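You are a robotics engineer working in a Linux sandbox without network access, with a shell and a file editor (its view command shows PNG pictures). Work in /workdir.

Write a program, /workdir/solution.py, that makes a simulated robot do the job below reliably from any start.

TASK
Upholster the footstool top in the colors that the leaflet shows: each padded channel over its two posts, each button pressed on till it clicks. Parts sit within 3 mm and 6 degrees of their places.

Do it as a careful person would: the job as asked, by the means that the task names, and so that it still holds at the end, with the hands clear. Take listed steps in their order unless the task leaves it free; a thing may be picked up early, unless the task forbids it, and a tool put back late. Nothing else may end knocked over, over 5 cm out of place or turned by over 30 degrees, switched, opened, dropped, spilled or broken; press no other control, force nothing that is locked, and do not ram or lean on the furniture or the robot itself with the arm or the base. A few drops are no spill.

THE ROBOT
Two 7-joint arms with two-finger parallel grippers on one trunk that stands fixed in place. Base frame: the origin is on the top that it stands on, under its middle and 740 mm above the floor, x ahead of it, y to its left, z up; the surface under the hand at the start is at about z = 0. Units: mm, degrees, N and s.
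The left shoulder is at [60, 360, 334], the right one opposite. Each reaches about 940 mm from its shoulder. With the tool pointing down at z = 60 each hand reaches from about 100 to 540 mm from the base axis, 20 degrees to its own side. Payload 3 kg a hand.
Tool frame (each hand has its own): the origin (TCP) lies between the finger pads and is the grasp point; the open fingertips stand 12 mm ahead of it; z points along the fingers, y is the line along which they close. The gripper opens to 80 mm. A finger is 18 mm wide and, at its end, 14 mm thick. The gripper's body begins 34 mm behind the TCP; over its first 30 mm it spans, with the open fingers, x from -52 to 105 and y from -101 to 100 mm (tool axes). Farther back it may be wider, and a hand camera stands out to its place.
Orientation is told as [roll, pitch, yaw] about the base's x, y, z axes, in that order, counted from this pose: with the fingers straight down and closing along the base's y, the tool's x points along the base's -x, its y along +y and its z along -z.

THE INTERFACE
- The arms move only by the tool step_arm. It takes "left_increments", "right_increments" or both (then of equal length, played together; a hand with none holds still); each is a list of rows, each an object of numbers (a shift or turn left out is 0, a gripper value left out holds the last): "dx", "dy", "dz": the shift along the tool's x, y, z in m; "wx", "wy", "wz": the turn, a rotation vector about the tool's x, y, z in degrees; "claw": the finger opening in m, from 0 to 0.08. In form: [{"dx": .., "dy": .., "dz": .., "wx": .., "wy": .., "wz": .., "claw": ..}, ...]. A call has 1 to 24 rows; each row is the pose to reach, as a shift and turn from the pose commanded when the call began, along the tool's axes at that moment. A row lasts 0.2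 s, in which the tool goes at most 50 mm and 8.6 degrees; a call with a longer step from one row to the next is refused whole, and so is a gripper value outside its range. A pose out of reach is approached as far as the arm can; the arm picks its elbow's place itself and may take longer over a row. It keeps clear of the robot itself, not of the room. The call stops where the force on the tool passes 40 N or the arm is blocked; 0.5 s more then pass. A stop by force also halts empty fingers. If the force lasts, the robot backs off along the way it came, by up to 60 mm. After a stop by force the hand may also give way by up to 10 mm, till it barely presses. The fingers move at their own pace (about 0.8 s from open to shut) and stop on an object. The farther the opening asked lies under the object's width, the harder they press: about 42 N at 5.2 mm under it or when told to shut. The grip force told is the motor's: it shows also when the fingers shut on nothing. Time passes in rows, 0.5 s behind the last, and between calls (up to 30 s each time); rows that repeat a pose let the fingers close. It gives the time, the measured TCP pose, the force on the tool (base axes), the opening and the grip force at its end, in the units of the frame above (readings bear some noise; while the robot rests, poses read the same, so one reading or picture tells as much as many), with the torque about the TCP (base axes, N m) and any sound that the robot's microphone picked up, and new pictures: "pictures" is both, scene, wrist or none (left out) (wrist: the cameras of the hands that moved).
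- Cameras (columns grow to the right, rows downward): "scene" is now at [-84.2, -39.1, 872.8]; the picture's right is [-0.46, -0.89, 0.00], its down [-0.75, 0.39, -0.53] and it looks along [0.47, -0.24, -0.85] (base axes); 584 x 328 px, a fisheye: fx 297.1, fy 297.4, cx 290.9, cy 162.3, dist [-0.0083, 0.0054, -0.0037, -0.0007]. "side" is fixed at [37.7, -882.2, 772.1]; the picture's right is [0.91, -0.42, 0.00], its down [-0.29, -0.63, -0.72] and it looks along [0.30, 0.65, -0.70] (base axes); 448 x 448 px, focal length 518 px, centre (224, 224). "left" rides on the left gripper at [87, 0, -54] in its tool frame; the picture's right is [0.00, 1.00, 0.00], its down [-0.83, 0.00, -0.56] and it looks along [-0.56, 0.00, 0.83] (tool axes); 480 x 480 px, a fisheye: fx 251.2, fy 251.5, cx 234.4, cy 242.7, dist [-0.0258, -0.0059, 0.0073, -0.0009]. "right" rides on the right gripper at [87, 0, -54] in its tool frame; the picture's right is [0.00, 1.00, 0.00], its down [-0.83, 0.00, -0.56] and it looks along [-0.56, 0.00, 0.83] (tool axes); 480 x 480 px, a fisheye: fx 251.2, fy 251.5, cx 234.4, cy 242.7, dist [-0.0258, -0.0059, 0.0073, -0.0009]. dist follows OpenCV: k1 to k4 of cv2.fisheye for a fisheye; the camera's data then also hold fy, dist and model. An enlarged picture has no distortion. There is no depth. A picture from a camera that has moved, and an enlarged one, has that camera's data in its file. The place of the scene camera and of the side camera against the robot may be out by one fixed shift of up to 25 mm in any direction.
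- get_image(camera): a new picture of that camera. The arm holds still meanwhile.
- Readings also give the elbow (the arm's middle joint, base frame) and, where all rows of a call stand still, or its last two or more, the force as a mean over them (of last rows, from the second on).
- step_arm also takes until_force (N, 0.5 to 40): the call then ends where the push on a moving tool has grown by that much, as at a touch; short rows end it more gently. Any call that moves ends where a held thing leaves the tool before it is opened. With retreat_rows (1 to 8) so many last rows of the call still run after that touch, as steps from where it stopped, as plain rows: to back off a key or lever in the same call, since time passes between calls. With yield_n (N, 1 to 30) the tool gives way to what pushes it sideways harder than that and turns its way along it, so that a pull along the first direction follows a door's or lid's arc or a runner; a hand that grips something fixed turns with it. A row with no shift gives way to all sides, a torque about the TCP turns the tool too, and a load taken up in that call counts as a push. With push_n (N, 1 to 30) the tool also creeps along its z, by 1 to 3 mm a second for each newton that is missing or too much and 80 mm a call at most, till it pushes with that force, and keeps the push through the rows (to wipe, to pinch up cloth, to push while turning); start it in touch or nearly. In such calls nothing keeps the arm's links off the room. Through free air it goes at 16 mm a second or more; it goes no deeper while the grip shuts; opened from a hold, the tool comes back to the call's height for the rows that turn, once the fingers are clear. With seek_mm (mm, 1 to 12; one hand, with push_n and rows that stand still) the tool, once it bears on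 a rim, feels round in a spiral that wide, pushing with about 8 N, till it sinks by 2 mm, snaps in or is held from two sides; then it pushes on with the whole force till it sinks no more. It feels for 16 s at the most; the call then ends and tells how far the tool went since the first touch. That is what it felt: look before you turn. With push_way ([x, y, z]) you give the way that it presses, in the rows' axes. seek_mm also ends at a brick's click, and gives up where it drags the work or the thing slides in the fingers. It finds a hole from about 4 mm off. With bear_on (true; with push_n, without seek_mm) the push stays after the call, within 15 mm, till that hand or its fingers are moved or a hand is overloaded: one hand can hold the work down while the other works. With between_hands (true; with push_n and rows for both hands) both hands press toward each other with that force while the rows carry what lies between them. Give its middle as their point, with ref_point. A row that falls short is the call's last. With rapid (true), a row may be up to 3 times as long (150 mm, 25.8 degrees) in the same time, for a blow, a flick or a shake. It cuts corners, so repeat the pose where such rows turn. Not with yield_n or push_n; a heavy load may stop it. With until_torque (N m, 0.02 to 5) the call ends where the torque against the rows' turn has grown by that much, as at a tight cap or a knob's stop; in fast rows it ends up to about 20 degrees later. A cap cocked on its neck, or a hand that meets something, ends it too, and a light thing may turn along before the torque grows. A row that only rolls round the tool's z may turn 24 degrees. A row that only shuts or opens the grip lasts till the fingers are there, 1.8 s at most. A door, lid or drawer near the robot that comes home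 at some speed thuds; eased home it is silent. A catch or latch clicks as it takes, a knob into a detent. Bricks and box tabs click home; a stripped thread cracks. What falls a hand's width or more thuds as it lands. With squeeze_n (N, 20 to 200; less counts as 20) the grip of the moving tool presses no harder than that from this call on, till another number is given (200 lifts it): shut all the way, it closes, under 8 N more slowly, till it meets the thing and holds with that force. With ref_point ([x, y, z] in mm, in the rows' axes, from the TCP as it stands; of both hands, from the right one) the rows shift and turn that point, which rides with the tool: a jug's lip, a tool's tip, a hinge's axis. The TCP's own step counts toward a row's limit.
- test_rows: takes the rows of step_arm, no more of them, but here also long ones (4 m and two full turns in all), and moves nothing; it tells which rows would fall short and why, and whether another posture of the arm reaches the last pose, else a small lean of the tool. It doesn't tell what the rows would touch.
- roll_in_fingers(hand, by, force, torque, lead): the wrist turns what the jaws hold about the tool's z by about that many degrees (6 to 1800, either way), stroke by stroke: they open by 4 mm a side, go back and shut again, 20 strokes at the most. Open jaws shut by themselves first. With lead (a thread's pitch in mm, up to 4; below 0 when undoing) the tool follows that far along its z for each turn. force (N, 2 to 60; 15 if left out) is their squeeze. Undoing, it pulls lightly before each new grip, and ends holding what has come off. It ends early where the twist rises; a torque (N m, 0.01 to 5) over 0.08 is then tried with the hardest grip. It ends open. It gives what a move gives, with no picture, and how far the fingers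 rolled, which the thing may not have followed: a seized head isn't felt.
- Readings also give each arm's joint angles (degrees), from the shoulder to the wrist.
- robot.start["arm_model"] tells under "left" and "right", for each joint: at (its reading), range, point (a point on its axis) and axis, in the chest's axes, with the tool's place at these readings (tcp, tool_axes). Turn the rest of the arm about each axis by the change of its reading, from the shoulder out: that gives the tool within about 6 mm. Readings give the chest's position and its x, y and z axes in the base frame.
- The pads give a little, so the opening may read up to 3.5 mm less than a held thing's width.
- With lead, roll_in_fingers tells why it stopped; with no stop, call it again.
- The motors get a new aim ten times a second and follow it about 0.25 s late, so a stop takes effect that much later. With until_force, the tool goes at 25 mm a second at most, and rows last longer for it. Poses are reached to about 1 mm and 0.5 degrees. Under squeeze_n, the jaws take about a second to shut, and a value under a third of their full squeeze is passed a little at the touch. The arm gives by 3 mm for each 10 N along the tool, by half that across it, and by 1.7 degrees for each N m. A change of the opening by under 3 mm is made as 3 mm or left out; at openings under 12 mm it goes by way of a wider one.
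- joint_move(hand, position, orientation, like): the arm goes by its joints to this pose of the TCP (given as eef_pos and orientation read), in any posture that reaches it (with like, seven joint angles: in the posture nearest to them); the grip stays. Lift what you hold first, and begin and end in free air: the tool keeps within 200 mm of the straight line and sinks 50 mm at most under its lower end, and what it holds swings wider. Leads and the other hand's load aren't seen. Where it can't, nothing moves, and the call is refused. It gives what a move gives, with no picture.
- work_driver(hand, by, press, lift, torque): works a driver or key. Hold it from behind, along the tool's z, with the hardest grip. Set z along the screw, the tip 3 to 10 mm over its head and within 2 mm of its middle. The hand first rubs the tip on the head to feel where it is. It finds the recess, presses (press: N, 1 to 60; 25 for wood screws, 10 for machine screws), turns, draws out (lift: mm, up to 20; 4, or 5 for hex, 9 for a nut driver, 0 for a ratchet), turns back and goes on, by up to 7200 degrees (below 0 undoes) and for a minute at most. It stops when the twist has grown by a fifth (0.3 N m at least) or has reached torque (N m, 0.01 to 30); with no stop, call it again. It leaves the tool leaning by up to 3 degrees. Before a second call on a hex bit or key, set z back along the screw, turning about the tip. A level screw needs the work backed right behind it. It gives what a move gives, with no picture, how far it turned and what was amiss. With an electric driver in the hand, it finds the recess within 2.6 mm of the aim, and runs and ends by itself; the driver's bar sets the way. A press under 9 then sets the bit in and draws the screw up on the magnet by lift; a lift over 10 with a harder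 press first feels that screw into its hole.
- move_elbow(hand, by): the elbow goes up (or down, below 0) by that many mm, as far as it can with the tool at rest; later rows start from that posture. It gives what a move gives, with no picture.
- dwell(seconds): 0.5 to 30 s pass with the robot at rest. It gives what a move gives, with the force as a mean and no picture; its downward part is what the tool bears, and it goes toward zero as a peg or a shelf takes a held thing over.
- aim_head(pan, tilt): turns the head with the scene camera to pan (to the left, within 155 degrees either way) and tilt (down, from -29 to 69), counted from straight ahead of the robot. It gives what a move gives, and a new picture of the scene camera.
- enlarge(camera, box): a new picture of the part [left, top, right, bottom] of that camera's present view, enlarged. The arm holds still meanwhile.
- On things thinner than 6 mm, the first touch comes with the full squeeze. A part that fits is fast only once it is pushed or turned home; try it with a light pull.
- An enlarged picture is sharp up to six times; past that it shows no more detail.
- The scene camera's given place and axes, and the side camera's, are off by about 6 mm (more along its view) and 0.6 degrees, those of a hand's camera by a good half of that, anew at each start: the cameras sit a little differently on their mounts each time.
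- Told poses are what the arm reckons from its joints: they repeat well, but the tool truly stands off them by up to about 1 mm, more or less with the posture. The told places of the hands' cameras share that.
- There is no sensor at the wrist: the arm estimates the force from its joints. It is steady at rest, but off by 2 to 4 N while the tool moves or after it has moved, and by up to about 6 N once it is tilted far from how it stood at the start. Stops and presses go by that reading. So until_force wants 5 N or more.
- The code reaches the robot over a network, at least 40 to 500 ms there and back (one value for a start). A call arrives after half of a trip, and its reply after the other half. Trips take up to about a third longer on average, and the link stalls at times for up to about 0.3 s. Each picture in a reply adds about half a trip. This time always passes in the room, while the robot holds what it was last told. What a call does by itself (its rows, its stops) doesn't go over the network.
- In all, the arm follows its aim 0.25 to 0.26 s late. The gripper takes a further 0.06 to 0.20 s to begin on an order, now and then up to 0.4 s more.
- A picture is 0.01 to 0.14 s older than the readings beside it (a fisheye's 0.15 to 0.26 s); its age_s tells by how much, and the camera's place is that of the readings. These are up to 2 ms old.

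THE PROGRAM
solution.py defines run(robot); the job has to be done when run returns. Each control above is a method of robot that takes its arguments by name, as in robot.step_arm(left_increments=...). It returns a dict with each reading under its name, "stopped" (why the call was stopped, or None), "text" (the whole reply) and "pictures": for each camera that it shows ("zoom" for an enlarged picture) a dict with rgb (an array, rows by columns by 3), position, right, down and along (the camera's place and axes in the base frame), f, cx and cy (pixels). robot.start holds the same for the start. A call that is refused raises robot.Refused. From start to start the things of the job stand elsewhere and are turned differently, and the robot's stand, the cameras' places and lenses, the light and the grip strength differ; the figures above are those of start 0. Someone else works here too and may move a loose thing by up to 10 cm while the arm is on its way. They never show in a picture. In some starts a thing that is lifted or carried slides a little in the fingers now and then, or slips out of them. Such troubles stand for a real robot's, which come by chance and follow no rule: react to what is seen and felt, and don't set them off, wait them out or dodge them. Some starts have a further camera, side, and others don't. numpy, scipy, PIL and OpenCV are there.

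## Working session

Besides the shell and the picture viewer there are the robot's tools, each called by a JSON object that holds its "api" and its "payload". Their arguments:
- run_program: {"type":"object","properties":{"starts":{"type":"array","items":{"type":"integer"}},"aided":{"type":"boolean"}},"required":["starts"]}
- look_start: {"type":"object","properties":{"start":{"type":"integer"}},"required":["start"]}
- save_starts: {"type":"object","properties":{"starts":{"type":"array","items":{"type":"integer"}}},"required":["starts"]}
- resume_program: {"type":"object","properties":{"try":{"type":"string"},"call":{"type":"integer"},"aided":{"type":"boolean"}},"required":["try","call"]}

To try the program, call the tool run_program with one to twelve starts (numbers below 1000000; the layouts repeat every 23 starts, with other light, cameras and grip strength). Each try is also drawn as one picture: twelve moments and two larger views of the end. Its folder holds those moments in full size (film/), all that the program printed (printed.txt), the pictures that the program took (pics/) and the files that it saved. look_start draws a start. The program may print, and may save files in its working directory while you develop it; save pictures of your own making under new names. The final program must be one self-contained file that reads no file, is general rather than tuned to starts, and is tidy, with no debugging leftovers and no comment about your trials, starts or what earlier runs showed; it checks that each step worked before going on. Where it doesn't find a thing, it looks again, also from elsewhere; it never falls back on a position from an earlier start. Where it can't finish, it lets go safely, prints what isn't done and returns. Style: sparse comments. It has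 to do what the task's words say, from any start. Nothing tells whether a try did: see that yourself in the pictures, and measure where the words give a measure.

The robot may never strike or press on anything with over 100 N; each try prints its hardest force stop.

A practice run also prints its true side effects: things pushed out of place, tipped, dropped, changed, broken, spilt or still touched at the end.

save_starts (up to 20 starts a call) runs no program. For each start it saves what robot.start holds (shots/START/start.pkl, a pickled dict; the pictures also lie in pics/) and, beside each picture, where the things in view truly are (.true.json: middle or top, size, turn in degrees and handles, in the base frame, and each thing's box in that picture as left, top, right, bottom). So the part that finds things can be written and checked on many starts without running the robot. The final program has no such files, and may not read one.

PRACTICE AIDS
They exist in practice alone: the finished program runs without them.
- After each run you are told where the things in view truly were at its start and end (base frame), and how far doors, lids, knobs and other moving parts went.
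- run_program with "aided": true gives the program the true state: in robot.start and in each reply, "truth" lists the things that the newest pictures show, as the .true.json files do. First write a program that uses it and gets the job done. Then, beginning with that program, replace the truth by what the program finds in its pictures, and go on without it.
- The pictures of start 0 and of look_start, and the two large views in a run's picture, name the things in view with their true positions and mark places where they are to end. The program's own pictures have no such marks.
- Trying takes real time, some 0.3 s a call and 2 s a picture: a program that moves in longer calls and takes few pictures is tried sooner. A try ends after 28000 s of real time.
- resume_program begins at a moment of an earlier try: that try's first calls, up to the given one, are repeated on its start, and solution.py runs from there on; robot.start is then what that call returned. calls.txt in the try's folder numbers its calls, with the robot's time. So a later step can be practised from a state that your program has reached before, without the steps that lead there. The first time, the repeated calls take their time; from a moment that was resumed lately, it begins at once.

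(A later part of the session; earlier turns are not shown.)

```bash
cd /workdir; cat src/b_view.py src/c_find.py
```

```text
# Colour against the mat's; the least and most of it, as shares; the spread across it.
TONES = {'teal': ((-.36, .17), .3, 3., .14), 'cream': ((.25, -.04), .55, 1.75, .1),
         'grey': ((.18, .15), .55, 1.7, .09), 'orange': ((.76, -.38), .7, 2., .27),
         'paper': ((.22, .05), .55, 1.6, .11), 'wood': ((.43, -.26), .6, 1.7, .13),
         'tag': ((.9, .08), .55, 2., .2), 'metal': ((.22, .11), .5, 1.7, .11)}
# Red and blue against green, and lightness, of the leaflet's inks against its paper.
PRINTED = {'teal': (-.8, .07, -.25), 'cream': (.02, -.2, -.08), 'grey': (0, .06, -.28), 'orange': (.75, -.6, -.33)}
COLOURS = ('teal', 'cream', 'grey', 'orange')


def ramp(x, zero, one):
    return np.clip((x - zero) / (one - zero), 0, 1)


def at_pixels(image, pixels):
    flat = pixels.astype(np.float32) if pixels.ndim == 3 else pixels.astype(np.float32).reshape(1, -1, 2)
    values = cv2.remap(image, flat, None, cv2.INTER_LINEAR, borderMode=cv2.BORDER_REPLICATE)
    return values.reshape(pixels.shape[:-1] + image.shape[2:])


def blocked(eye, points, blocks):
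    """Which points the blocks hide from the eye."""
    covered = np.zeros(len(points), bool)
    for T, half, rounding in blocks:
        half = half - np.array([.2, .2, 0]) * rounding
        sides = (np.array([-half, half]) - apply(T, eye))[:, None] / ((points - eye) @ T[:3, :3].T + 1e-9)
        enter, leave = sides.min(0).max(1), sides.max(0).min(1)
        covered |= (enter < leave) & (enter < 1) & (leave > 0)
    return covered


def behind_balls(eye, points, centres, radii):
    ray, centres = (points - eye).astype(np.float32), (centres - eye).astype(np.float32)
    square, dot = (ray * ray).sum(1)[:, None], ray @ centres.T
    share = np.clip(dot / square, 0, 1)
    return ((centres * centres).sum(1) - 2 * share * dot + share * share * square < radii ** 2).any(1)


class View:
    """A picture with its camera, and the robot as it stood."""

    def __init__(self, picture, arm, hand, balls):
        self.rgb, self.arm, self.tool, self.balls = picture['rgb'], arm, hand, balls
        self.load = [arm.held.block(hand)] if arm.held else []
        self.told = hand @ arm.mount
        self.focal = np.array([picture['f'], picture.get('fy', picture['f'])])
        self.centre = np.array([picture['cx'], picture['cy']])
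        self.dist = picture['dist'] if picture.get('model') == 'fisheye' else None

    @property
    def pose(self):
        return self.told @ self.arm.correction

    @property
    def eye(self):
        return self.pose[:3, 3]

    def bend(self, angle):
        return np.polyval([*self.dist[::-1], 1], angle * angle)

    def project(self, points):
        p = (points - self.eye) @ self.pose[:3, :3]
        if self.dist is None:
            return p[..., :2] / np.maximum(p[..., 2:], 1) * self.focal + self.centre
        radius = np.hypot(p[..., :1], p[..., 1:2]) + 1e-9
        angle = np.arctan2(radius, p[..., 2:])
        return p[..., :2] / radius * angle * self.bend(np.minimum(angle, 1.5)) * self.focal + self.centre

    def rays(self, pixels):
        p = (np.asarray(pixels, float) - self.centre) / self.focal
        angle = radius = np.linalg.norm(p, axis=-1, keepdims=True) + 1e-9
        if self.dist is not None:
            for _ in range(6):
                angle = radius / self.bend(angle)
            p = p / radius * np.tan(angle)
        return np.concatenate([p, np.ones_like(radius)], -1) @ self.pose[:3, :3].T

    def at_height(self, pixels, z):
        rays = self.rays(pixels)
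        return self.eye + rays * (z - self.eye[2]) / rays[..., 2:]

    def sample(self, image, points):
        return at_pixels(image, self.project(points))

    def in_picture(self, points):
        size = np.array(self.rgb.shape[1::-1])
        pixels = self.project(points)
        inside = (np.abs(pixels - size / 2) < size / 2 - 4).all(-1)
        return inside if self.dist is None else inside & (np.linalg.norm(pixels - self.centre, axis=-1) < 238)

    def faces(self, point):
        """Whether the point is in the picture, and in front of the gripper's body."""
        ray = (point - self.eye) @ self.pose[:3, :3]
        return self.in_picture(point) and ray[1] < .72 * ray[2]

    def sees(self, points, blocks=()):
        flat = points.reshape(-1, 3)
        seen = self.in_picture(flat)
        seen[seen] = ~blocked(self.eye, flat[seen], [*blocks, *self.load])
        seen[seen] = ~behind_balls(self.eye, flat[seen], *self.balls)
        return seen.reshape(points.shape[:-1])

    def beside(self, blocks):
        """Mask of the pixels that show the table top rather than the robot or the blocks."""
        pixels = grid(*(np.arange(1, n, 3) for n in self.rgb.shape[1::-1]))[..., :2]
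        rays = self.rays(pixels)
        points = self.eye + rays * np.clip(self.eye[2] / np.maximum(-rays[..., 2:], 1e-3), 1, 900)
        mask = self.sees(points, blocks).astype(np.float32)
        return cv2.resize(mask, self.rgb.shape[1::-1], interpolation=cv2.INTER_NEAREST)

    @cached_property
    def clear(self):
        return self.beside(MAST + FEET)

    @property
    @lru_cache(6)
    def logs(self):
        return np.log(cv2.GaussianBlur(self.rgb.astype(np.float32), (0, 0), .7) + 10)

    @property
    @lru_cache(6)
    def tones(self):
        """Colours in which hue counts for more than lightness."""
        tones = np.sqrt(cv2.GaussianBlur(self.rgb.astype(np.float32), (0, 0), .5) / 255)
        return tones + 1.5 * (tones - tones.mean(-1, keepdims=True))

    @property
    @lru_cache(6)
    def chroma(self):
        """Log red and log blue against green, counted from the colour of the mat."""
        chroma = self.logs[..., ::2] - self.logs[..., 1:2]
        pixels = chroma[(self.clear > 0) & (self.logs[..., 1] > 3.7)]
        if self.arm.mat is None:
            pixels = pixels[(pixels[:, 0] < -.06) & (pixels[:, 0] > -.5) & (pixels[:, 1] < -.02)]
            self.arm.mat = np.median(pixels, 0) if len(pixels) > 5000 else None
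        mat = np.array([-.22, -.15]) if self.arm.mat is None else self.arm.mat
        near = pixels[np.linalg.norm(pixels - mat, axis=1) < .07]
        return chroma - (np.median(near, 0) if len(near) > 8000 else mat).astype(np.float32)

    @lru_cache(30)
    def like(self, name):
        """How much each pixel looks like that material, from 0 to 1."""
        red, blue = cv2.split(self.chroma)
        if name == 'mat':
            return ramp(np.hypot(red, 1.3 * blue), .19, .09)
        if name == 'dark':
            light = self.logs.mean(-1)
            return ramp(cv2.morphologyEx(light, cv2.MORPH_BLACKHAT, np.ones((31, 31))), .15, .5)
        if name == 'other':
            return 1 - self.like('paper')
        (r, b), least, most, spread = TONES[name]
        along, across = (r * red + b * blue) / (r * r + b * b), np.abs(b * red - r * blue) / math.hypot(r, b)
        return ramp(along, least - .15, least + .15) * ramp(along, most + .2, most - .2) * ramp(
            across, 1.3 * spread, .7 * spread)


def outline(half_x, half_y, z, count):
    t = np.linspace(-1, 1, count)
    return np.array([p for u in t for s in (-1, 1) for p in ((u * half_x, s * half_y, z), (s * half_x, u * half_y, z))])


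def agreement(view, terms, poses, maps):
    """For each (x, y, yaw): how well the terms (material, points, weight) fit, and how much of them is in view."""
    cos, sin = np.cos(np.radians(poses[:, 2:])), np.sin(np.radians(poses[:, 2:]))
    total, seen = np.zeros(len(poses)), np.zeros(len(poses))
    for name, points, weight in terms:
        if len(points):
            x, y, z = np.transpose(points)
            world = np.dstack([poses[:, :1] + cos * x - sin * y, poses[:, 1:2] + sin * x + cos * y, 0 * cos + z])
            values = weight * view.sample(maps(view, name), world).sum(1)
            total, seen = total + values[:, 0], seen + values[:, 1]
    return total, seen


def search(sights, ranges, origin=None, least=.6):
    """The pose within the ranges of x, y and yaw at which the terms fit best in all (view, terms); and that fit.

    A pose loses if less than the least share of the terms is in view."""
    origin = frame() if origin is None else origin
    weight = sum(len(points) * w for _, terms in sights for _, points, w in terms) / len(sights) + 1e-9

    def fit(local, blur):
        maps = cache(lambda view, name: cv2.GaussianBlur(np.dstack([view.like(name) * view.clear, view.clear]), (0, 0), blur))
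        poses = np.c_[apply(origin, local * [1, 1, 0])[:, :2], local[:, 2] + yaw_of(origin)]
        total, seen = sum(np.hstack([agreement(view, terms, chunk, maps) for chunk in np.array_split(poses, 1 + len(poses) // 8000)])
                          for view, terms in sights)
        return total / np.maximum(seen, least * weight)

    poses = np.array(list(itertools.product(*ranges)), float)
    best = poses[np.argsort(-fit(poses, 3.))[:12]]
    step = np.array([r[1] - r[0] if len(r) > 1 else 0 for r in ranges], float)
    around = np.array(list(itertools.product((0, -1, 1), repeat=3)))
    for share, blur in ((.5, 2.), (.5, 2.), (.25, 1.), (.25, 1.), (.12, 1.), (.12, 1.), (.06, 1.)):
        tries = best[:, None] + around * step * share
        scores = fit(tries.reshape(-1, 3), blur).reshape(len(best), -1)
        best = tries[np.arange(len(best)), scores.argmax(1)]
    x, y, yaw = best[scores.max(1).argmax()]
    return origin @ frame((x, y, 0), yaw), scores.max()


def visible_terms(view, terms, pose, blocks):
    return [(name, points[view.sees(apply(pose, points), blocks)], weight) for name, points, weight in terms]


def face_of(leaflet):
    return leaflet @ frame(roll=90 - LEAFLET_LEAN)


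def leaflet_blocks(leaflet):
    face = face_of(leaflet)
    return [block(face, (0, LEAFLET_SLOPE / 2, -2), (LEAFLET_WIDTH + 6, LEAFLET_SLOPE + 8, 10)),
            block(leaflet, (0, 97, 0), (LEAFLET_WIDTH + 2, 194, 5)), block(leaflet, (0, 130, 50), (256, 134, 100)),
            block(face, (0, 150, -35), (256, 240, 70))]


def wall_blocks(wall):
    """The partition at the back of the bench, and the taller things behind it."""
    return [block(wall, (0, 297, 100), (4000, 600, 270)), block(wall, (0, 350, 200), (4000, 600, 420))]


def board_blocks(board):
    """Its floor, its rim and its posts."""
    shapes = [((0, 0, 0), (259, 203, 29))] + [((x, y, 25), (10, 10, 52), 5) for x, y, _ in POSTS]
    for side in (-1, 1):
        shapes += [((122 * side, 0, 0), (15, 203, 46)), ((0, 94 * side, 0), (259, 15, 46))]
    return [block(board, *shape) for shape in shapes]


def find_leaflet(views, near=None):
    def border(inset):
        half = LEAFLET_WIDTH / 2 - inset
        return apply(face_of(frame()), [(x, inset, 0) for x in np.linspace(-half, half, 10)] + [
            (s * half, y, 0) for s in (-1, 1) for y in np.linspace(30, LEAFLET_SLOPE - 20, 6)])

    terms = [('paper', border(5), 1), ('other', border(-5), 1)]
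    if near is not None:
        return search([(v, terms) for v in views], [np.arange(-8, 9, 4)] * 2 + [np.arange(-2, 3)], near)
    terms += [('paper', border(13)[::2], .5), ('other', border(-16)[::2], .5)]
    ranges = np.arange(180, 720, 14), np.arange(-420, 421, 14), np.arange(-150, -14, 5)
    return search([(v, terms) for v in views], ranges)


def read_design(view, leaflet):
    """The colours of the channels by slot and of the buttons by post, from the leaflet's view from above; or None."""
    panel = face_of(leaflet) @ frame(PANEL)
    if not view.sees(apply(panel, grid((-60, 0, 60), (-50, 0, 50)))).all():
        return None
    wide, cells = grid(np.arange(-80, 81), np.arange(-64, 65)), grid(np.arange(-66, 67), np.arange(-52, 53))
    drawn = (np.abs(cells[..., :2]) < np.array([128.5, 100.5]) * PANEL_SCALE).all(-1)
    edge = (np.abs(cells[..., :2]) > np.array([114, 88]) * PANEL_SCALE).any(-1)
    light = view.sample(view.logs.mean(-1), apply(panel, wide))
    offset, fit = peak(cv2.matchTemplate(light, 1 - np.float32(drawn), cv2.TM_CCOEFF_NORMED, mask=np.float32(edge)), 1)

    def tones(spots):
        points = np.array(spots)[:, None] * (PANEL_SCALE, PANEL_SCALE, 0) + grid((-2, 0, 2), (-2, 0, 2)).reshape(-1, 3)
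        logs = np.median(view.sample(view.logs, apply(panel, points + (*offset, 0))), 1)
        return np.c_[logs[:, ::2] - logs[:, 1:2], .4 * logs[:, 1]]

    def named(spots):
        names = np.repeat(COLOURS, len(spots) // len(COLOURS))
        misfit = np.linalg.norm((tones(spots) - paper)[:, None] - [PRINTED[n] for n in names], axis=-1)
        rows, columns = linear_sum_assignment(misfit)
        return names[columns].tolist() if (misfit[rows, columns] <= misfit.min(1)).all() else None

    paper = np.median(tones([(x, -114, 0) for x in SLOTS]), 0)
    design = {'channel': named([(x, 0, 0) for x in SLOTS]), 'button': named(POSTS)}
    tag = tones([(0, -95, 0)])[0] - paper
    return design if fit > .6 and all(design.values()) and tag[0] > .4 else None


def find_wall(views, leaflet):
    xs = np.arange(-580, 581, 12)
    terms = [('mat', grid(xs, [-3, -9])[:, :].reshape(-1, 3), 1),
             ('wood', np.array([(x, 0, z) for x in xs for z in (5, 15)]), 1)]
    guess = leaflet @ frame((0, 225, 0))
    facing = [v for v in views if apply(inverse(guess), v.eye)[1] < -80]
    sights = [(v, visible_terms(v, terms, guess, leaflet_blocks(leaflet))) for v in facing]
    return search(sights, ([0], np.arange(-40, 100, 6), np.arange(-10, 10.1, .8)), guess)


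def board_terms(fitted):
    """What the board shows with these parts on it, all in its own frame."""
    terms = [('mat', outline(137, 109, 0, 7), 1), ('dark', outline(121.5, 94.5, 20, 7), 1),
             ('tag', np.array([(x, -95, 22) for x in (-13, 0, 13)], float), 2)]
    for x in SLOTS:
        channel = next((p for p in fitted if p.kind == 'channel' and abs(p.pose[0, 3] - x) < 1), None)
        points = grid((x - 19, x + 19), (-74, -25, 25, 74), 43 if channel else 14).reshape(-1, 3)
        terms.append((channel.colour if channel else 'wood', points, 1))
    return terms + [(p.colour, apply(p.pose, outline(6, 6, 12, 2)[:4]), .5) for p in fitted if p.kind == 'button']


def find_board(views, fitted=(), near=None, reach=0):
    """The board's pose and how well it fits."""
    terms = board_terms(fitted)
    if near is None:
        ranges = np.arange(100, 620, 14), np.arange(-400, 400, 14), np.arange(0, 360, 10)
        return search([(view, terms) for view in views], ranges)
    near = levelled(near)
    solid = [block(frame(), (0, 0, 0), (250, 194, 36))] + [
        block(p.pose, (0, 0, 14), (48, 164, 28)) for p in fitted if p.kind == 'channel']
    eyes = [apply(inverse(near), view.eye) for view in views]
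    sights = [(view, [(name, points[~blocked(eye, points, solid[name == 'wood':])], weight)
                      for name, points, weight in terms]) for view, eye in zip(views, eyes)]
    ranges = [np.linspace(-reach, reach, 3 + 2 * (reach // 10))] * 2 + [np.linspace(-reach, reach, 11) / 4]
    return search(sights, ranges, near, .3)


def peak(score, step, centre=None, within=np.inf):
    """The offset of a map's highest value from its middle, and that value."""
    offsets = grid(*((np.arange(n) - (n - 1) / 2) * step for n in score.shape[::-1]))[..., :2]
    allowed = True if centre is None else np.linalg.norm(offsets - centre, axis=-1) <= within
    index = np.unravel_index(np.where(allowed, score, -9).argmax(), score.shape)
    return offsets[index], score[index]


PATCH_STEP = .25


def patch(half):
    ticks = np.arange(-round(half / PATCH_STEP), round(half / PATCH_STEP) + 1) * PATCH_STEP
    return grid(ticks, ticks)


def correlate(image, template, mask=None):
    mask = None if mask is None else mask.astype(np.float32)
    template = cv2.GaussianBlur(template.astype(np.float32), (0, 0), .4 / PATCH_STEP)
    score = cv2.matchTemplate(image.astype(np.float32), template, cv2.TM_CCOEFF_NORMED, mask=mask)
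    return np.nan_to_num(score, posinf=0, neginf=0).clip(-1, 1)


def explained(image, regions, window):
    """For each offset, the share of the contrast in the window that regions of even colour account for."""
    ramps = np.indices(window.shape)
    regions = [cv2.GaussianBlur(region.astype(np.float32), (0, 0), .45 / PATCH_STEP) for region in regions]
    columns = np.array([window, *ramps, *(r for r in regions if r[window].sum() > 10)], np.float32)[:, window]
    basis = np.zeros((len(columns), *window.shape), np.float32)
    basis[:, window] = np.linalg.qr(columns.T)[0].T
    image = image - image.mean((0, 1))
    energy = [sum(cv2.matchTemplate(plane, b, cv2.TM_CCORR) ** 2 for plane in cv2.split(image)) for b in basis]
    total = cv2.matchTemplate((image ** 2).sum(-1), window.astype(np.float32), cv2.TM_CCORR)
    return sum(energy[3:]) / (total - sum(energy[:3]) + 2e-4 * window.sum())


def find_tip(view, tip, covered, reach):
    """The offset of a post's tip from where it is expected, bare or in an eyelet; and how well it fits."""
    cells = patch(17)[..., :2]

    def disc(z, radius):
        share = (view.eye[2] - tip[2]) / (view.eye[2] - z)
        return np.linalg.norm(cells - (view.eye - tip)[:2] * (1 - share), axis=-1) < radius * share

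    def post(low, high, radius):
        return np.any([disc(z, radius) for z in np.linspace(low, high, 2 + int(high - low) * 2 // 3)], 0)

    def fit(centre, half, window):
        return explained(view.sample(view.tones, tip + (*centre, 0) + patch(17 + half)), regions, window)

    end, pin = disc(TIP_Z, 2.9), post(43, TIP_Z, 2.9)
    if covered:
        regions = [end, pin] + [disc(43, radius) & ~pin for radius in (3.9, 4.8, 7.8)]
        scores = fit((0, 0), reach, disc(43, 10.5) | post(43, TIP_Z, 5))
    else:
        shaft, window = post(14, 43, 4) & ~pin, post(35, TIP_Z, 6.5)
        regions = [end, pin, shaft, post(32, 43, 4) & ~pin]
        logs = view.sample(view.logs, tip + patch(17 + reach))
        scores = (correlate(logs[..., 2] - .6 * logs[..., 0], pin + .3 * end + shaft, window) + fit((0, 0), reach, window)) / 2
    rough, score = peak(scores, PATCH_STEP)
    return rough + peak(fit(rough, 1, post(47, TIP_Z, 5)), PATCH_STEP)[0], score


def find_tips(view, board, covered, reach):
    """(view, post number, pixel) of the tips that show, and the numbers of those that should but don't.

    Covered tells of each open post whether a channel is on it."""
    found, missing = [], []
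    for k, state in covered.items():
        tip = apply(board, POSTS[k])
        steep = np.linalg.norm((tip - view.eye)[:2]) < 1.6 * (view.eye[2] - tip[2])
        if steep and view.sees(tip + 7 * np.c_[COMPASS[::3], np.zeros(8)]).all():
            offset, score = find_tip(view, tip, state, reach)
            if score > (.62 if state else .48):
                found.append((view, k, view.project(tip + (*offset, 0))))
            else:
                missing.append(k)
    return found, missing


def fit_board(tips, board, turn, arm=None, focus=None):
    """Fits the board, whose yaw is known to about that turn, to the tips; with an arm, its camera's mount too.

    Tips near the focus count more. Gives the pose and the errors of the tips."""
    def moved(x):
        if arm:
            arm.correction = frame(x[4:7], *x[7:])
        return board @ frame((x[0], x[1], x[3]), x[2])

    def errors(x):
        posts = apply(moved(x), POSTS)
        return np.array([(view.at_height(pixel, posts[k, 2]) - posts[k])[:2] for view, k, pixel in tips])

    spread = np.array([8, 8, turn, .01, 4, 4, 4, .4, .4, .4] if arm else [3, 3, turn, .5])
    spots = apply(board, POSTS[[k for _, k, _ in tips]])
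    weights = 1 if focus is None else 70 / (50 + np.linalg.norm((spots - focus)[:, :2], axis=1, keepdims=True))
    x = least_squares(lambda x: np.r_[(weights * errors(x)).ravel(), .3 * x / spread], 0 * spread,
                      loss='cauchy', f_scale=.7).x
    return moved(x), np.linalg.norm(errors(x), axis=1)


def rounded(kind):
    """Points whose convex hull is the part."""
    turn = np.radians(np.arange(0, 360, 9 if kind == 'button' else 18))
    ring = np.c_[np.cos(turn), np.sin(turn)]
    if kind == 'button':
        return np.array([(*p * r, z) for r, z in ((12.5, 2.6), (12.9, 10.1), (9.4, 13.9)) for p in ring])
    return np.array([(*(p * r + np.sign(p + 1e-6) * [x, y]), z) for p in ring for x, y, r, z in (
        (12, 69, 8, 0), (18, 76, 9, 3.5), (15, 73.5, 12, 21), (11, 68, 9, 31))])


SHAPE = {kind: rounded(kind) for kind in SIZE}
COMPASS = np.array([(math.cos(a), math.sin(a)) for a in np.linspace(0, math.tau, 24, endpoint=False)])


def fit_blob(view, contour, kind, z):
    """The pose at height z whose outline matches the blob's, and the misfit in mm."""
    size = SIZE[kind]
    spots = view.at_height(contour, z + size[2] * .55)
    (x, y), (a, b), angle = cv2.minAreaRect(spots[:, :2].astype(np.float32))
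    if not (.6 * size[0] < min(a, b) < 1.9 * size[0] and .7 * size[1] < max(a, b) < size[1] + 45):
        return None, np.inf
    extent = (contour @ COMPASS.T).max(0)
    start = frame((x, y, z), angle + 90 * (a > b))
    scale = np.linalg.norm(start[:3, 3] - view.eye) / view.focal[0]

    def misfit(v):
        pixels = view.project(apply(start @ frame((v[0], v[1], 0), v[2]), SHAPE[kind]))
        return np.r_[((pixels @ COMPASS.T).max(0) + v[3] - extent) * scale, .05 * v[2], 1.5 * (v[3] + .5) * scale]

    v = least_squares(misfit, np.zeros(4), loss='soft_l1', max_nfev=12).x
    return start @ frame((v[0], v[1], 0), v[2]), np.sqrt(np.mean(misfit(v) ** 2)) / (1 + scale / 2)


def find_parts(view, blocks, levels=lambda spot: (0.,)):
    """The channels and buttons that lie in full view; levels gives the heights a thing may rest at there."""
    parts, free = [], view.beside(blocks)
    for colour in COLOURS:
        mask = cv2.morphologyEx((view.like(colour) * free > .5).astype(np.uint8), cv2.MORPH_OPEN, np.ones((3, 3)))
        for contour in cv2.findContours(mask, cv2.RETR_EXTERNAL, cv2.CHAIN_APPROX_NONE)[0]:
            area, hull = cv2.contourArea(contour), cv2.convexHull(contour)
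            pixels = contour[:, 0].astype(float)
            if area < 25 or area < .75 * cv2.contourArea(hull) or (view.rays(pixels)[:, 2] > -.2).any():
                continue
            spot = view.at_height(pixels.mean(0), 10)
            if np.linalg.norm(spot - view.eye) > 760:
                continue
            fits = [(*fit_blob(view, pixels, kind, z), kind) for kind in SIZE for z in levels(spot)]
            pose, misfit, kind = min(fits, key=lambda f: f[1])
            if misfit > (1.6 if kind == 'button' else 3.) or not view.sees(apply(pose, [(0, 0, 14)]), blocks)[0]:
                continue
            halo = pixels + (pixels - pixels.mean(0)) * (.7 if kind == 'button' else .2)
            on_mat = at_pixels(view.like('mat'), halo).mean()
            if on_mat > .35 or pose[2, 3] > 0:
                nearness = view.eye[2] / np.sum((pose[:3, 3] - view.eye) ** 2)
                parts.append(Part(kind, colour, pose, 500 * nearness * min(1, area / 100) / (1 + misfit)))
    return parts


def find_eyelet(view, pose, reach):
    """The eyelet that shows near the origin of that frame: its middle, its size against the expected, and the fit."""
    radius = np.linalg.norm(patch(11)[..., :2], axis=-1)

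    def fit(offset, size, half):
        tones = view.sample(view.tones, apply(pose, (*offset, 0) + size * patch(11 + half)))
        shift, score = peak(explained(tones, [radius < 4.6, radius < 7.45], radius < 11), PATCH_STEP)
        return score, size, offset + size * shift

    rough = fit(np.zeros(2), 1, reach)[2]
    score, size, offset = max((fit(rough, size, 1.5) for size in np.arange(.8, 1.2, .025)), key=lambda f: f[0])
    return apply(pose, (*offset, 0)), size, score


def find_channel(view, pose, colour, reach, spreads):
    """Fits the channel to its eyelets, within the first spread of x, y, z, yaw and pitch that will do; or None."""
    centres, found = [c for c in EYELET_CENTRES if view.faces(apply(pose, c))], []
    for centre in centres:
        point, size, score = find_eyelet(view, pose @ frame(centre), reach)
        cloth = view.sample(view.like(colour), point + 13 * COMPASS @ pose[:3, :2].T)
        if score > .65 and cloth.mean() > .3:
            found.append((centre, view.project(point), np.linalg.norm(point - view.eye) / size))
    if not found or len(found) < len(centres) and reach > 9:
        return None

    def moved(x):
        return pose @ frame((x[0], x[1], x[2] + 30), x[3], 0, x[4]) @ frame((0, 0, -30))

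    def errors(x):
        points = [(apply(moved(x), centre), pixel, depth) for centre, pixel, depth in found]
        return np.ravel([(*(view.project(p) - pixel), 1500 / depth * math.log(np.linalg.norm(p - view.eye) / depth))
                         for p, pixel, depth in points])

    for spread, allowed in zip(spreads, (1.1, 3)[-len(spreads):]):
        x = least_squares(lambda x: np.r_[errors(x), .3 * x / spread], np.zeros(5)).x
        if np.abs(errors(x)).max() < allowed:
            return moved(x)
    return None


def find_button(view, pose, colour, shifts, between=None):
    """The shift that lays the button's outline on edges; None if it doesn't show.

    With between, the way the jaws close, the sides that they hide are left out."""
    points = apply(pose, SHAPE['button'])
    points = points[cv2.convexHull(view.project(points).astype(np.float32), returnPoints=False)[:, 0]]
    pixels = view.project(points)
    normals = (np.roll(pixels, 1, 0) - np.roll(pixels, -1, 0))[:, ::-1] * (1, -1)
    normals /= np.linalg.norm(normals, axis=1, keepdims=True)
    shown = np.ones(len(points), bool) if between is None else np.abs((points - pose[:3, 3]) @ between) < 10
    pixels = view.project(points[shown] + shifts[:, None])
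    inner, outer = (at_pixels(view.logs, pixels + side * normals[shown]) for side in (-1.2, 1.2))
    step = np.linalg.norm(inner - outer, axis=-1) + 1.5 * np.linalg.norm(np.diff(inner - outer), axis=-1)
    middle = pixels.mean(1, keepdims=True)
    cloth = at_pixels(view.like(colour), middle + .6 * (pixels - middle)).mean(1)
    edges = (step / (step + .3)).mean(1)
    best = (edges + .2 * cloth).argmax()
    return shifted(pose, shifts[best]) if edges[best] > .33 and cloth[best] > .35 else None
```

```bash
cd /workdir; cat src/c_stray.py src/d_rig.py src/e_bench.py
```

```text
def unit(vectors):
    return vectors / (np.linalg.norm(vectors, axis=-1, keepdims=True) + 1e-9)


def ring(radius, z, every=3):
    return np.c_[radius * COMPASS[::every], np.full(len(COMPASS) // every, z)]


HULL = {'channel': SHAPE['channel'], 'button': np.r_[SHAPE['button'], ring(11.5, .3, 1)]}
SKIN = {'channel': np.r_[SHAPE['channel'][::3], grid((-22, 0, 22), (-45, -15, 15, 45), 2).reshape(-1, 3),
                         grid((-24, 24), (-45, -15, 15, 45), 20).reshape(-1, 3), grid([0], (-45, 0, 45), 31)[:, 0]],
        'button': HULL['button'][::7]}
# Points on the covered faces, and their outward normals.
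FACES = {'channel': [(grid((-14, 14), np.linspace(-70, 70, 6), z).reshape(-1, 3), (0, 0, n)) for z, n in ((31, 1), (0, -1))]
         + [(grid([27 * n], np.linspace(-66, 66, 7), 15).reshape(-1, 3), (n, 0, 0)) for n in (-1, 1)],
         'button': [(np.r_[ring(7, 14), ring(2, 14, 6)], (0, 0, 1)), (ring(13, 7, 1), ring(1, 0, 1))]}
# Middles of round marks, the radii inside and outside their edges, the way they face, and whether there is an edge.
MARKS = {'channel': [((0, y, z), radii, n, True) for y in EYELETS for z, n in ((29.1, 1), (-1.3, -1))
                     for radii in ((5.8, 8.8), (1.5, 11))],
         'button': [((0, 0, 0), (1.5, 6.5), -1, True), ((0, 0, 14), (1.5, 6.5), 1, False)]}


def silhouettes(view, kind, poses, count):
    """For each pose, pixels spread evenly on the part's outline; and the outward normals there."""
    points = carried(poses, HULL[kind]) - view.eye
    along = unit(points.mean(1))
    right = unit(np.cross(view.pose[:3, 1], along))
    flat = points.astype(np.float32) @ np.stack([right, np.cross(along, right), along], -1).astype(np.float32)
    flat = flat[..., :2] / flat[..., 2:]
    rows, outermost = np.arange(len(poses))[:, None], (COMPASS.astype(np.float32) @ flat.transpose(0, 2, 1)).argmax(-1)
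    corners, flat = points[rows, outermost], flat[rows, outermost]
    lengths = np.linalg.norm(np.roll(flat, -1, 1) - flat, axis=-1) + 1e-9
    ends = lengths.cumsum(1)
    marks = ends[:, -1:] * (np.arange(count) + .5) / count
    leg = (marks[..., None] > ends[:, None]).sum(-1)
    back = ((ends[rows, leg] - marks) / lengths[rows, leg])[..., None]
    pixels = view.project(view.eye + back * corners[rows, leg] + (1 - back) * corners[rows, (leg + 1) % len(COMPASS)])
    return pixels, unit(np.roll(pixels, -1, 1) - np.roll(pixels, 1, 1))[..., ::-1] * (1, -1)


def contrast(a, b):
    step = np.linalg.norm(a - b, axis=-1)
    return step / (step + .06)


def likeness(view, kind, colour, poses, blur=1.):
    """For each pose, how well the part's outline, faces and marks agree with the picture."""
    pixels, normals = silhouettes(view, kind, poses, 40 if kind == 'channel' else 20)
    tones, eyes = cv2.GaussianBlur(view.tones, (0, 0), .6 * blur), carried(inverse(poses), view.eye[None])
    deep, inner, outer = (at_pixels(tones, pixels + side * blur * normals) for side in (-2.6, -1, 1))
    shown = at_pixels(view.clear, pixels)
    edges = np.log(np.maximum(contrast(inner, outer) - .3 * contrast(deep, inner), 0) + .05)
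    edges = np.exp(((edges * shown).sum(1) - 1.5) / (shown.sum(1) + .5))
    cloth, area = 0, 1e-3
    for points, normal in FACES[kind]:
        world = carried(poses, points)
        weights = np.maximum(0, (unit(eyes - points) * normal).sum(-1) - .1) * view.sample(view.clear, world)
        cloth = cloth + (weights * view.sample(view.like(colour), world)).sum(1)
        area = area + weights.sum(1)
    if kind == 'button':
        covered = view.sample(view.like(colour) * (1 - view.like('metal')), carried(poses, ring(7, 0))).mean(1)
        cloth = cloth * (1 - .8 * covered * ramp(-unit(eyes[:, 0])[:, 2], .15, .5))
    marks, facing = .15, .3
    for middle, radii, side, sharp in MARKS[kind]:
        edge = contrast(*(view.sample(tones, carried(poses, middle + ring(r, 0))) for r in radii))
        weight = np.maximum(0, side * unit(eyes[:, 0] - middle)[:, 2] - .3)
        marks, facing = marks + weight * (edge if sharp else .75 - edge).mean(1), facing + weight
    return edges * (.25 + .75 * cloth / area) * (.5 + marks / facing)


def centred(kind, poses, sign=1):
    """From the frames of the underside to those of the middle; or back."""
    return poses @ frame((0, 0, sign * SIZE[kind][2] / 2))


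def likely_places(views, kind, colour, spot, reach, blocks):
    """Frames in which a patch of the part's size and colour stands out."""
    step, levels = (3, (9, 23, 37, 54)) if kind == 'button' else (9, (18, 32, 46, 60, 74))
    ticks = np.arange(-reach, reach, step)
    spots = np.concatenate([grid(ticks + spot[0], ticks + spot[1], z) for z in levels])
    cloths = [view.clear * np.maximum(view.like(colour), view.like('metal') * (kind == 'button')) for view in views]
    spots = spots[np.mean([view.sample(cv2.blur(cloth, (5, 5)), spots) for view, cloth in zip(views, cloths)], 0) > .45]
    if not len(spots):
        return []
    gaps = np.concatenate([distances(blocks, chunk).min(1) for chunk in np.array_split(spots, 1 + len(spots) // 4000)])
    spots = spots[(gaps > 4) & (np.minimum(gaps, spots[:, 2]) < (18 if kind == 'button' else 60))]
    if kind == 'button':
        inner, outer, turns = np.r_[ring(5, 0, 4), [(0, 0, 0)]], ring(19, 0, 2), [frame()]
    else:
        inner, outer = grid((-11, 11), (-68, -22, 22, 68)).reshape(-1, 3), outline(40, 100, 0, 4) * (1, .9, 1)
        turns = [frame(yaw=yaw, roll=roll) for yaw in range(0, 180, 12) for roll in (0, -25, 25)]
    poses, scores = [], []
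    for turn in turns if len(spots) else ():
        score = 0
        for view, cloth in zip(views, cloths):
            inside, outside = (view.project(spots[:, None] + apply(turn, points)) for points in (inner, outer))
            around = contrast(np.median(at_pixels(view.tones, inside), 1, keepdims=True), at_pixels(view.tones, outside))
            score = score + at_pixels(cloth, inside).mean(1) ** 2 * np.exp(np.log(around + .02).mean(1))
        best = np.argsort(-score)[:3000 // len(turns)]
        poses, scores = poses + [shifted(turn, p) for p in spots[best]], scores + list(score[best])
    chosen = []
    for k in np.argsort(scores)[::-1]:
        marks = apply(poses[k], inner[[0, -1]])
        if len(chosen) < 12 and all(np.abs(marks - apply(T, inner[[0, -1]])).max() > 14 for T in chosen):
            chosen.append(poses[k])
    return chosen


def find_fallen(views, kind, colour, spot, reach, supports, fixtures):
    """The pose of a part that lies anyhow within reach of the spot, and how well it fits."""
    def fit(middles, blur):
        poses = centred(kind, middles, -1)
        seen = np.array([view.sees(middles[:, :3, 3], supports + fixtures) for view in views])
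        fits = np.array([likeness(view, kind, colour, poses, blur) for view in views])
        points = carried(poses, SKIN[kind])
        gaps = np.minimum(distances(supports, points).min(-1), points[..., 2])
        sunk = np.maximum(0, -2 - np.minimum(gaps, distances(fixtures, points).min(-1))).mean(1)
        tipping = np.abs(np.degrees(np.arccos(poses[:, 2, 2:3].clip(-1, 1))) - (0, 90, 101, 180)).min(1)
        odd = .1 * sunk + .015 * np.maximum(0, gaps.min(1) - .5) + (kind == 'button') * .06 * tipping / (tipping + 15)
        return (fits * seen).sum(0) / np.maximum(seen.sum(0), .8 * len(views)) - odd

    if kind == 'button':
        turns = [frame(), frame(roll=180)] + [frame(yaw=yaw, roll=roll) for yaw in range(0, 360, 45) for roll in (35, 90)]
        spread = np.array([2, 2, 3, 14, 14, 0])
    else:
        turns, spread = [frame(pitch=roll) for roll in range(0, 360, 30)], np.array([4, 7, 5, 5, 12, 4])
    places = likely_places(views, kind, colour, spot, reach, supports + fixtures)
    if not places:
        return None, 0
    best = np.array([place @ turn for place in places for turn in turns])
    for share, blur, kept in ([(1, 2.5, 80), (1, 2.5, 50)] + [(.7, 2, 30)] * 3 + [(.4, 1.3, 16)] * 4
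                              + [(.2, 1, 8)] * 4 + [(.1, 1, 3)] * 2):
        count = max(8, 500 // len(best))
        noise = share * spread * rng.standard_normal((len(best), count, 6)) * (rng.random((len(best), count, 6)) < .6)
        noise[:, 0] = 0
        tries = np.repeat(best, count, 0) @ motions(noise.reshape(-1, 6))
        scores = fit(tries, blur).reshape(len(best), count)
        order = np.argsort(-scores.max(1))[:kept]
        best = tries[order * count + scores.argmax(1)[order]]
    return centred(kind, best[0], -1), scores.max()


@cache
def hold_choices(kind):
    """Poses of the tool about a part's middle; their drawbacks, and how far the fingers reach below the middle."""
    if kind == 'channel':
        choices = ((0, 180), (0, -12, 12, -24, 24, -35, 35), (0, -12, 15, -25, 30, 45),
                   (0, -25, 25, -45, 45, -64, 64), (10, 4, -2))
    else:
        choices = range(0, 360, 15), [0], (0, -12, 12, -22, -29, 25, 38, 50), (0, -4, 4), (8, 4.2, 2, 0)
    choices = np.array(list(itertools.product(*choices)), float)
    poses = [frame(yaw=turn, pitch=roll) @ tool((0, shift, fingertip_depth(lean) - depth), 90, lean)
             for turn, roll, lean, shift, depth in choices]
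    _, roll, lean, shift, depth = choices.T
    off_centre = np.abs(shift) / 50 + (10 - depth) / 7 if kind == 'channel' else np.abs(shift) / 6 + (1 - depth / 8) ** 2 * 2
    return np.array(poses), np.abs(roll) / 25 + np.abs(lean) / 40 + off_centre, depth


def holds(part):
    """Poses of the tool for taking a part that lies anyhow; their drawbacks, and the part's width between the jaws."""
    poses, drawbacks, depth = hold_choices(part.kind)
    middle, hull = centred(part.kind, part.pose), HULL[part.kind] @ part.pose[:3, :3].T
    slope = math.degrees(math.asin(np.clip(middle[2, 1], -1, 1))) * (part.kind == 'channel')
    goals = frame(middle[:3, 3], yaw_of(middle), 0, slope) @ poses
    across = np.abs(goals[:, :3, 1] @ middle[:3, :3])
    askew = np.degrees(np.arcsin(np.minimum(1, across[:, 2] if part.kind == 'button' else across[:, ::2].min(1))))
    fair = (askew < (28 if part.kind == 'button' else 46)) & (depth < middle[2, 3] - part.pose[2, 3] - hull[:, 2].min() - 2.3)
    widths = np.ptp(goals[:, :3, 1] @ hull.T, axis=1)
    return goals[fair], (drawbacks + askew / (8 if part.kind == 'button' else 14))[fair], widths[fair]


TILTS = [(lean, roll) for lean in range(-100, 101, 5) for roll in (0, -20, 20, -40, 40) if abs(lean) <= 30 or not roll]
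TILTED = np.array([frame(pitch=lean, roll=roll) @ DOWN for lean, roll in TILTS])


def uprighting(held, riding):
    """For each of the tool's tilts, the cost of letting the part go on the mat like that; and how far it would drop."""
    up = TILTED[:, 2, :3]
    balls = np.r_[riding, [(0, 0, -200, 62)]]
    spare = np.where(balls[:, 2] > -35, 2.5, 5)
    lowest = (up @ apply(held.pose, HULL[held.kind]).T).min(1)
    drop = np.maximum(0, lowest - (up @ balls[:, :3].T - balls[:, 3] - spare).min(1))
    left = np.degrees(np.arccos((up @ held.pose[:3, 2]).clip(-1, 1)))
    left = np.minimum(left, 130)
    return left / 30 + (left / 40) ** 2 + 5 * ramp(left, 85, 97) + drop / 3 + np.abs(TILTS) @ (1 / 50, 1 / 20), drop


def releases(held, riding):
    """The best poses at which to let the part go, in the frame where it would come to rest; with their costs."""
    costs, drops = uprighting(held, riding)
    for k in np.argsort(costs)[:6]:
        pose = TILTED[k] @ held.pose
        pose = inverse(levelled(pose)) @ pose
        hull = apply(pose, HULL[held.kind])
        foot = hull[:, 2].argmin()
        along = HULL[held.kind][foot, 1] - hull[foot, 1] if held.kind == 'channel' else 0
        yield costs[k] - costs.min(), shifted(pose, (0, along, drops[k] - hull[foot, 2]))


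class Rig:
    """The robot's controls, with its latest readings."""

    def __init__(self, robot):
        self.robot, self.state = robot, dict(robot.start)
        self.arms = [Arm(name, robot.start) for name in ('left', 'right')]
        self.clicked = False

    def call(self, control, **arguments):
        reply = getattr(self.robot, control)(**arguments)
        self.state.update(reply)
        for arm in self.arms:
            if arm.held and (self.width(arm) < 10 or 'left the tool' in str(reply.get('stopped'))):
                raise Slipped(self.unhand(arm))
        for sound in re.findall('snap|click|pop', str(reply.get('heard'))):
            self.clicked = sound != 'pop'
        return reply

    def unhand(self, arm):
        """Gives the part that the hand no longer holds, at the pose where it left."""
        part, arm.held = arm.held, None
        part.pose = self.pose(arm) @ part.pose
        return part

    def other(self, arm):
        return self.arms[arm is self.arms[0]]

    def pose(self, arm):
        return tool_reading(self.state, arm.name)

    def angles(self, arm):
        return np.radians(self.state[arm.name + '_joint angles'])

    def width(self, arm):
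        return self.state[arm.name + '_gripper_width']

    def force(self, arm):
        return np.array(self.state[arm.name + '_contact_force'])

    def balls(self, arm):
        riding = arm.riding(self.width(arm), arm.held)
        centres, radii = arm.balls(self.angles(arm)[None], riding)
        centres[0, len(LINK_BALLS):] = carried(self.pose(arm), riding)
        return centres[0], radii

    def path(self, arm, goals, step):
        """Poses along straight legs through the goals."""
        poses = [self.pose(arm)]
        for goal in goals:
            start, leg = poses[-1], motion(inverse(poses[-1]) @ goal)
            count = 1 + int(max(np.linalg.norm(leg[:3]) / step, np.linalg.norm(leg[3:]) / 7))
            poses += list(start @ motions(np.linspace(0, leg, count + 1)[1:]))
        return poses[1:]

    def rows(self, arm, poses):
        rows = [motion(inverse(self.pose(arm)) @ pose) / (1000, 1000, 1000, 1, 1, 1) for pose in poses]
        return {arm.name + '_increments': [dict(zip(('dx', 'dy', 'dz', 'wx', 'wy', 'wz'), row.tolist())) for row in rows]}

    def move(self, arm, *goals, step=25., hold=1, **options):
        poses = self.path(arm, goals, step) + [goals[-1]] * hold
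        for first in range(0, len(poses), 24):
            ahead = motion(inverse(self.pose(arm)) @ poses[first])
            if np.linalg.norm(ahead[:3]) > step + 8 or np.linalg.norm(ahead[3:]) > 8.5:
                raise NoRoute(f'the {arm.name} arm falls short')
            if self.call('step_arm', **self.rows(arm, poses[first:first + 24]), **options)['stopped']:
                break

    def jaws(self, arm, opening):
        self.call('step_arm', **{arm.name + '_increments': [{'claw': min(80., float(opening)) / 1000}]})

    def reaches(self, arm, *goals):
        reply = self.robot.test_rows(**self.rows(arm, self.path(arm, goals, 25.)[:24]))
        return 'fall short' not in reply['text']

    def follow(self, arm, q, halvings=4):
        """Moves the joints straight to these angles, in pieces where need be; tells whether that was allowed."""
        now = self.angles(arm)
        if is_direct(arm, now, q) and self.hop(arm, q):
            return True
        return halvings > 0 and all(self.follow(arm, end, halvings - 1) for end in ((now + q) / 2, q))

    def hop(self, arm, q):
        goal = arm.forward(q[None])[0]
        angles = Rotation.from_matrix((goal @ DOWN)[:3, :3]).as_euler('xyz', degrees=True)
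        try:
            reply = self.call('joint_move', hand=arm.name, position=goal[:3, 3].tolist(),
                              orientation=angles.tolist(), like=np.degrees(q).tolist())
        except self.robot.Refused:
            return False
        if reply['stopped'] and np.linalg.norm(self.pose(arm)[:3, 3] - goal[:3, 3]) > 10:
            raise Trouble(f'the {arm.name} arm was stopped: {reply["stopped"]}')
        return True

    def seen_from(self, arm, picture, hand, own):
        behind = len(LINK_BALLS) + np.arange(len(CAMERA_BALLS))
        balls = [np.concatenate([np.delete(a, behind, 0), b]) for a, b in zip(own, self.balls(self.other(arm)))]
        return View(picture, arm, hand, balls)

    def preview(self, arm, q):
        """Tells what the camera would have in sight from that posture."""
        centres, radii = arm.balls(q[None], arm.riding(self.width(arm)))
        return self.seen_from(arm, arm.picture, arm.forward(q[None])[0], (centres[0], radii))

    def view(self, arm):
        picture = self.call('get_image', camera=arm.name)['pictures'][arm.name]
        return self.seen_from(arm, picture, self.pose(arm), self.balls(arm))


class Bench:
    """What is known of the things on the bench."""
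    CELLS = grid(np.arange(-270, 900, 30), np.arange(-810, 811, 30), 7).reshape(-1, 3)

    def __init__(self):
        self.leaflet = self.wall = self.board = None
        self.board_moved = False
        self.channels, self.buttons = [None] * len(SLOTS), [None] * len(POSTS)
        self.parts, self.strays = [], []  # upright on the mat; lying anyhow, with no score until they are found
        self.unseen, self.bare = np.ones(len(self.CELLS)), np.zeros(len(self.CELLS), bool)

    def seat(self, kind, number):
        """In the board's frame."""
        x, y = (SLOTS[number], 0) if kind == 'channel' else POSTS[number, :2]
        return frame((x, y, SEAT_Z[kind]))

    def places(self, kind):
        return self.channels if kind == 'channel' else self.buttons

    def fitted(self):
        """In the board's frame."""
        return [Part(kind, colour, self.seat(kind, number))
                for kind in SIZE for number, colour in enumerate(self.places(kind)) if colour]

    def open_posts(self):
        return {k: bool(self.channels[k // 2]) for k, colour in enumerate(self.buttons) if not colour}

    def fixtures(self):
        if self.wall is None:
            return [block(frame(), (1200, 0, 0), (2000, 4000, 750))]
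        return leaflet_blocks(self.leaflet) + wall_blocks(self.wall)

    def work(self):
        if self.board is None:
            return []
        layers = {'channel': (((0, 0, 11), (55, 171, 26), 10), ((0, 0, 16), (46, 160, 33), 10)),
                  'button': (((0, 0, 7), (28, 28, 16), 13),)}
        return board_blocks(self.board) + [block(self.board @ p.pose, *shape) for p in self.fitted() for shape in layers[p.kind]]

    def loose(self, but=None):
        return [p.block() for p in self.parts + self.strays if p is not but and p.score > .2]

    def unsure(self):
        """The room over the board that a stray part may take up."""
        return [block(self.board, (0, 0, 44), (340, 290, 88))] if any(not p.score for p in self.strays) else []

    def upset(self, part):
        """Notes that the part is somewhere near its pose, lying anyhow."""
        part.score = 0
        self.parts = [p for p in self.parts if p is not part]
        self.strays = [p for p in self.strays if p is not part] + [part]
        return part

    def confirm(self, part, number):
        """Notes that the part is home in that place."""
        self.strays.remove(part)
        self.places(part.kind)[number] = part.colour

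    def accounted(self, kind, colour):
        """Whether all the parts of that sort are fitted or well seen."""
        known = [p for p in self.fitted() + self.parts if (p.kind, p.colour) == (kind, colour) and p.score > .5]
        return len(known) >= (1 if kind == 'channel' else 2)

    def solids(self):
        return MAST + FEET + self.fixtures() + [block(self.board, (0, 0, 0), (259, 203, 46))] + [
            p.block(self.board) for p in self.fitted()]

    def track(self, views, reach=6., turn=.5):
        """Corrects the board's pose from its posts; tells whether the views bear it out."""
        board, tips, missing = levelled(self.board), [], []
        for view in views:
            found, lacking = find_tips(view, board, self.open_posts(), reach)
            tips, missing = tips + found, missing + lacking
        errors = np.zeros(0)
        if tips:
            board, errors = fit_board(tips, board, turn, focus=views[-1].tool[:3, 3])
        if 2 * (errors < 1.4).sum() < len(tips) + len(missing) or find_board(views[-1:], self.fitted(), board, 3)[1] < .5:
            return False
        self.board = board
        return True

    def well_seen(self, view, cells):
        near = np.linalg.norm(cells - view.eye, axis=1) < 480
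        near[near] = view.sees(cells[near], self.solids())
        return near

    def chances(self, view, cells):
        """For each cell, the chance that a part there is made out; cloth looks pale from a low angle."""
        return .85 * ramp(unit(view.eye - cells)[:, 2], .35, .75) * self.well_seen(view, cells)

    def wanted(self):
        """For each cell, how much a look at it is worth."""
        aside = (apply(inverse(self.leaflet), self.CELLS)[:, :2] + (0, 150)) / (520, 330)
        return self.unseen * np.exp(-(aside ** 4).sum(1)) * (distances(self.solids(), self.CELLS).min(1) > 5)

    def suspect(self, spot):
        self.unseen += 30 * np.exp(-(np.linalg.norm(self.CELLS[:, :2] - spot[:2], axis=1) / 130) ** 2)

    def lose(self, part):
        self.parts = [p for p in self.parts if p is not part]
        if part.score > .3:
            self.suspect(part.pose[:3, 3])

    def note(self, view):
        solids = self.solids() + [p.block() for p in self.strays if p.score]
        found = [p for p in find_parts(view, solids) if distances(solids, apply(p.pose, (0, 0, 7))).min() > 9]
        for old in list(self.parts):
            new = next((p for p in found if str(p) == str(old) and apart(p.pose, old.pose) < 30), None)
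            top = apply(old.pose, grid((-6, 0, 6), (-6, 0, 6), 10).reshape(-1, 3))
            if new:
                found.remove(new)
                if new.score > .7 * old.score or new.score > .5 and apart(new.pose, old.pose) > 10:
                    old.pose, old.score = new.pose, new.score
            elif self.well_seen(view, top).all() and view.sample(view.like('mat'), top).mean() > .9:
                old.score *= .5
                if np.linalg.norm(top[4] - view.eye) < 300 or old.score < .1:
                    self.lose(old)
        self.parts += found
        self.unseen *= 1 - self.chances(view, self.CELLS)
        seen = self.well_seen(view, self.CELLS)
        seen[seen] = ~blocked(view.eye, self.CELLS[seen], self.loose())
        if seen.any():
            self.bare[seen] = view.sample(view.like('mat'), self.CELLS[seen] * (1, 1, 0)) > .5

    def take(self, part):
        self.parts.remove(part)
        self.bare |= distances([part.block()], self.CELLS)[:, 0] < 25

    def free_spots(self, kind, near):
        """Poses on bare mat with room around them, the handiest first."""
        turns = [frame(yaw=yaw) for yaw in range(0, 180, 30 if kind == 'channel' else 180)]
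        poses = np.array([shifted(turn, cell * (1, 1, 0)) for cell in self.CELLS[self.bare] for turn in turns])
        spine = carried(poses, np.array([(0, y, 7) for y in ((0,) if kind == 'button' else (-65, 0, 65))]))
        unknown = KDTree(self.CELLS[~self.bare]).query(spine)[0] + 8
        room = np.minimum(distances(self.solids() + self.loose(), spine).min(-1), unknown).min(1) - SIZE[kind][0] / 2
        middles = poses[:, :3, 3]
        open_air = distances(MAST + FEET + self.fixtures(), middles + (0, 0, 60)).min(1)
        way = np.linalg.norm(middles - near, axis=1) + np.linalg.norm(middles - self.board[:3, 3], axis=1)
        chosen = []
        for k in np.argsort(way - 12 * np.minimum(room, 50) - 4 * np.minimum(open_air, 200)):
            if room[k] > 12 and len(chosen) < 40 and all(np.abs(spine[k] - spine[j]).max() > 50 for j in chosen):
                chosen.append(k)
        return poses[chosen]
```

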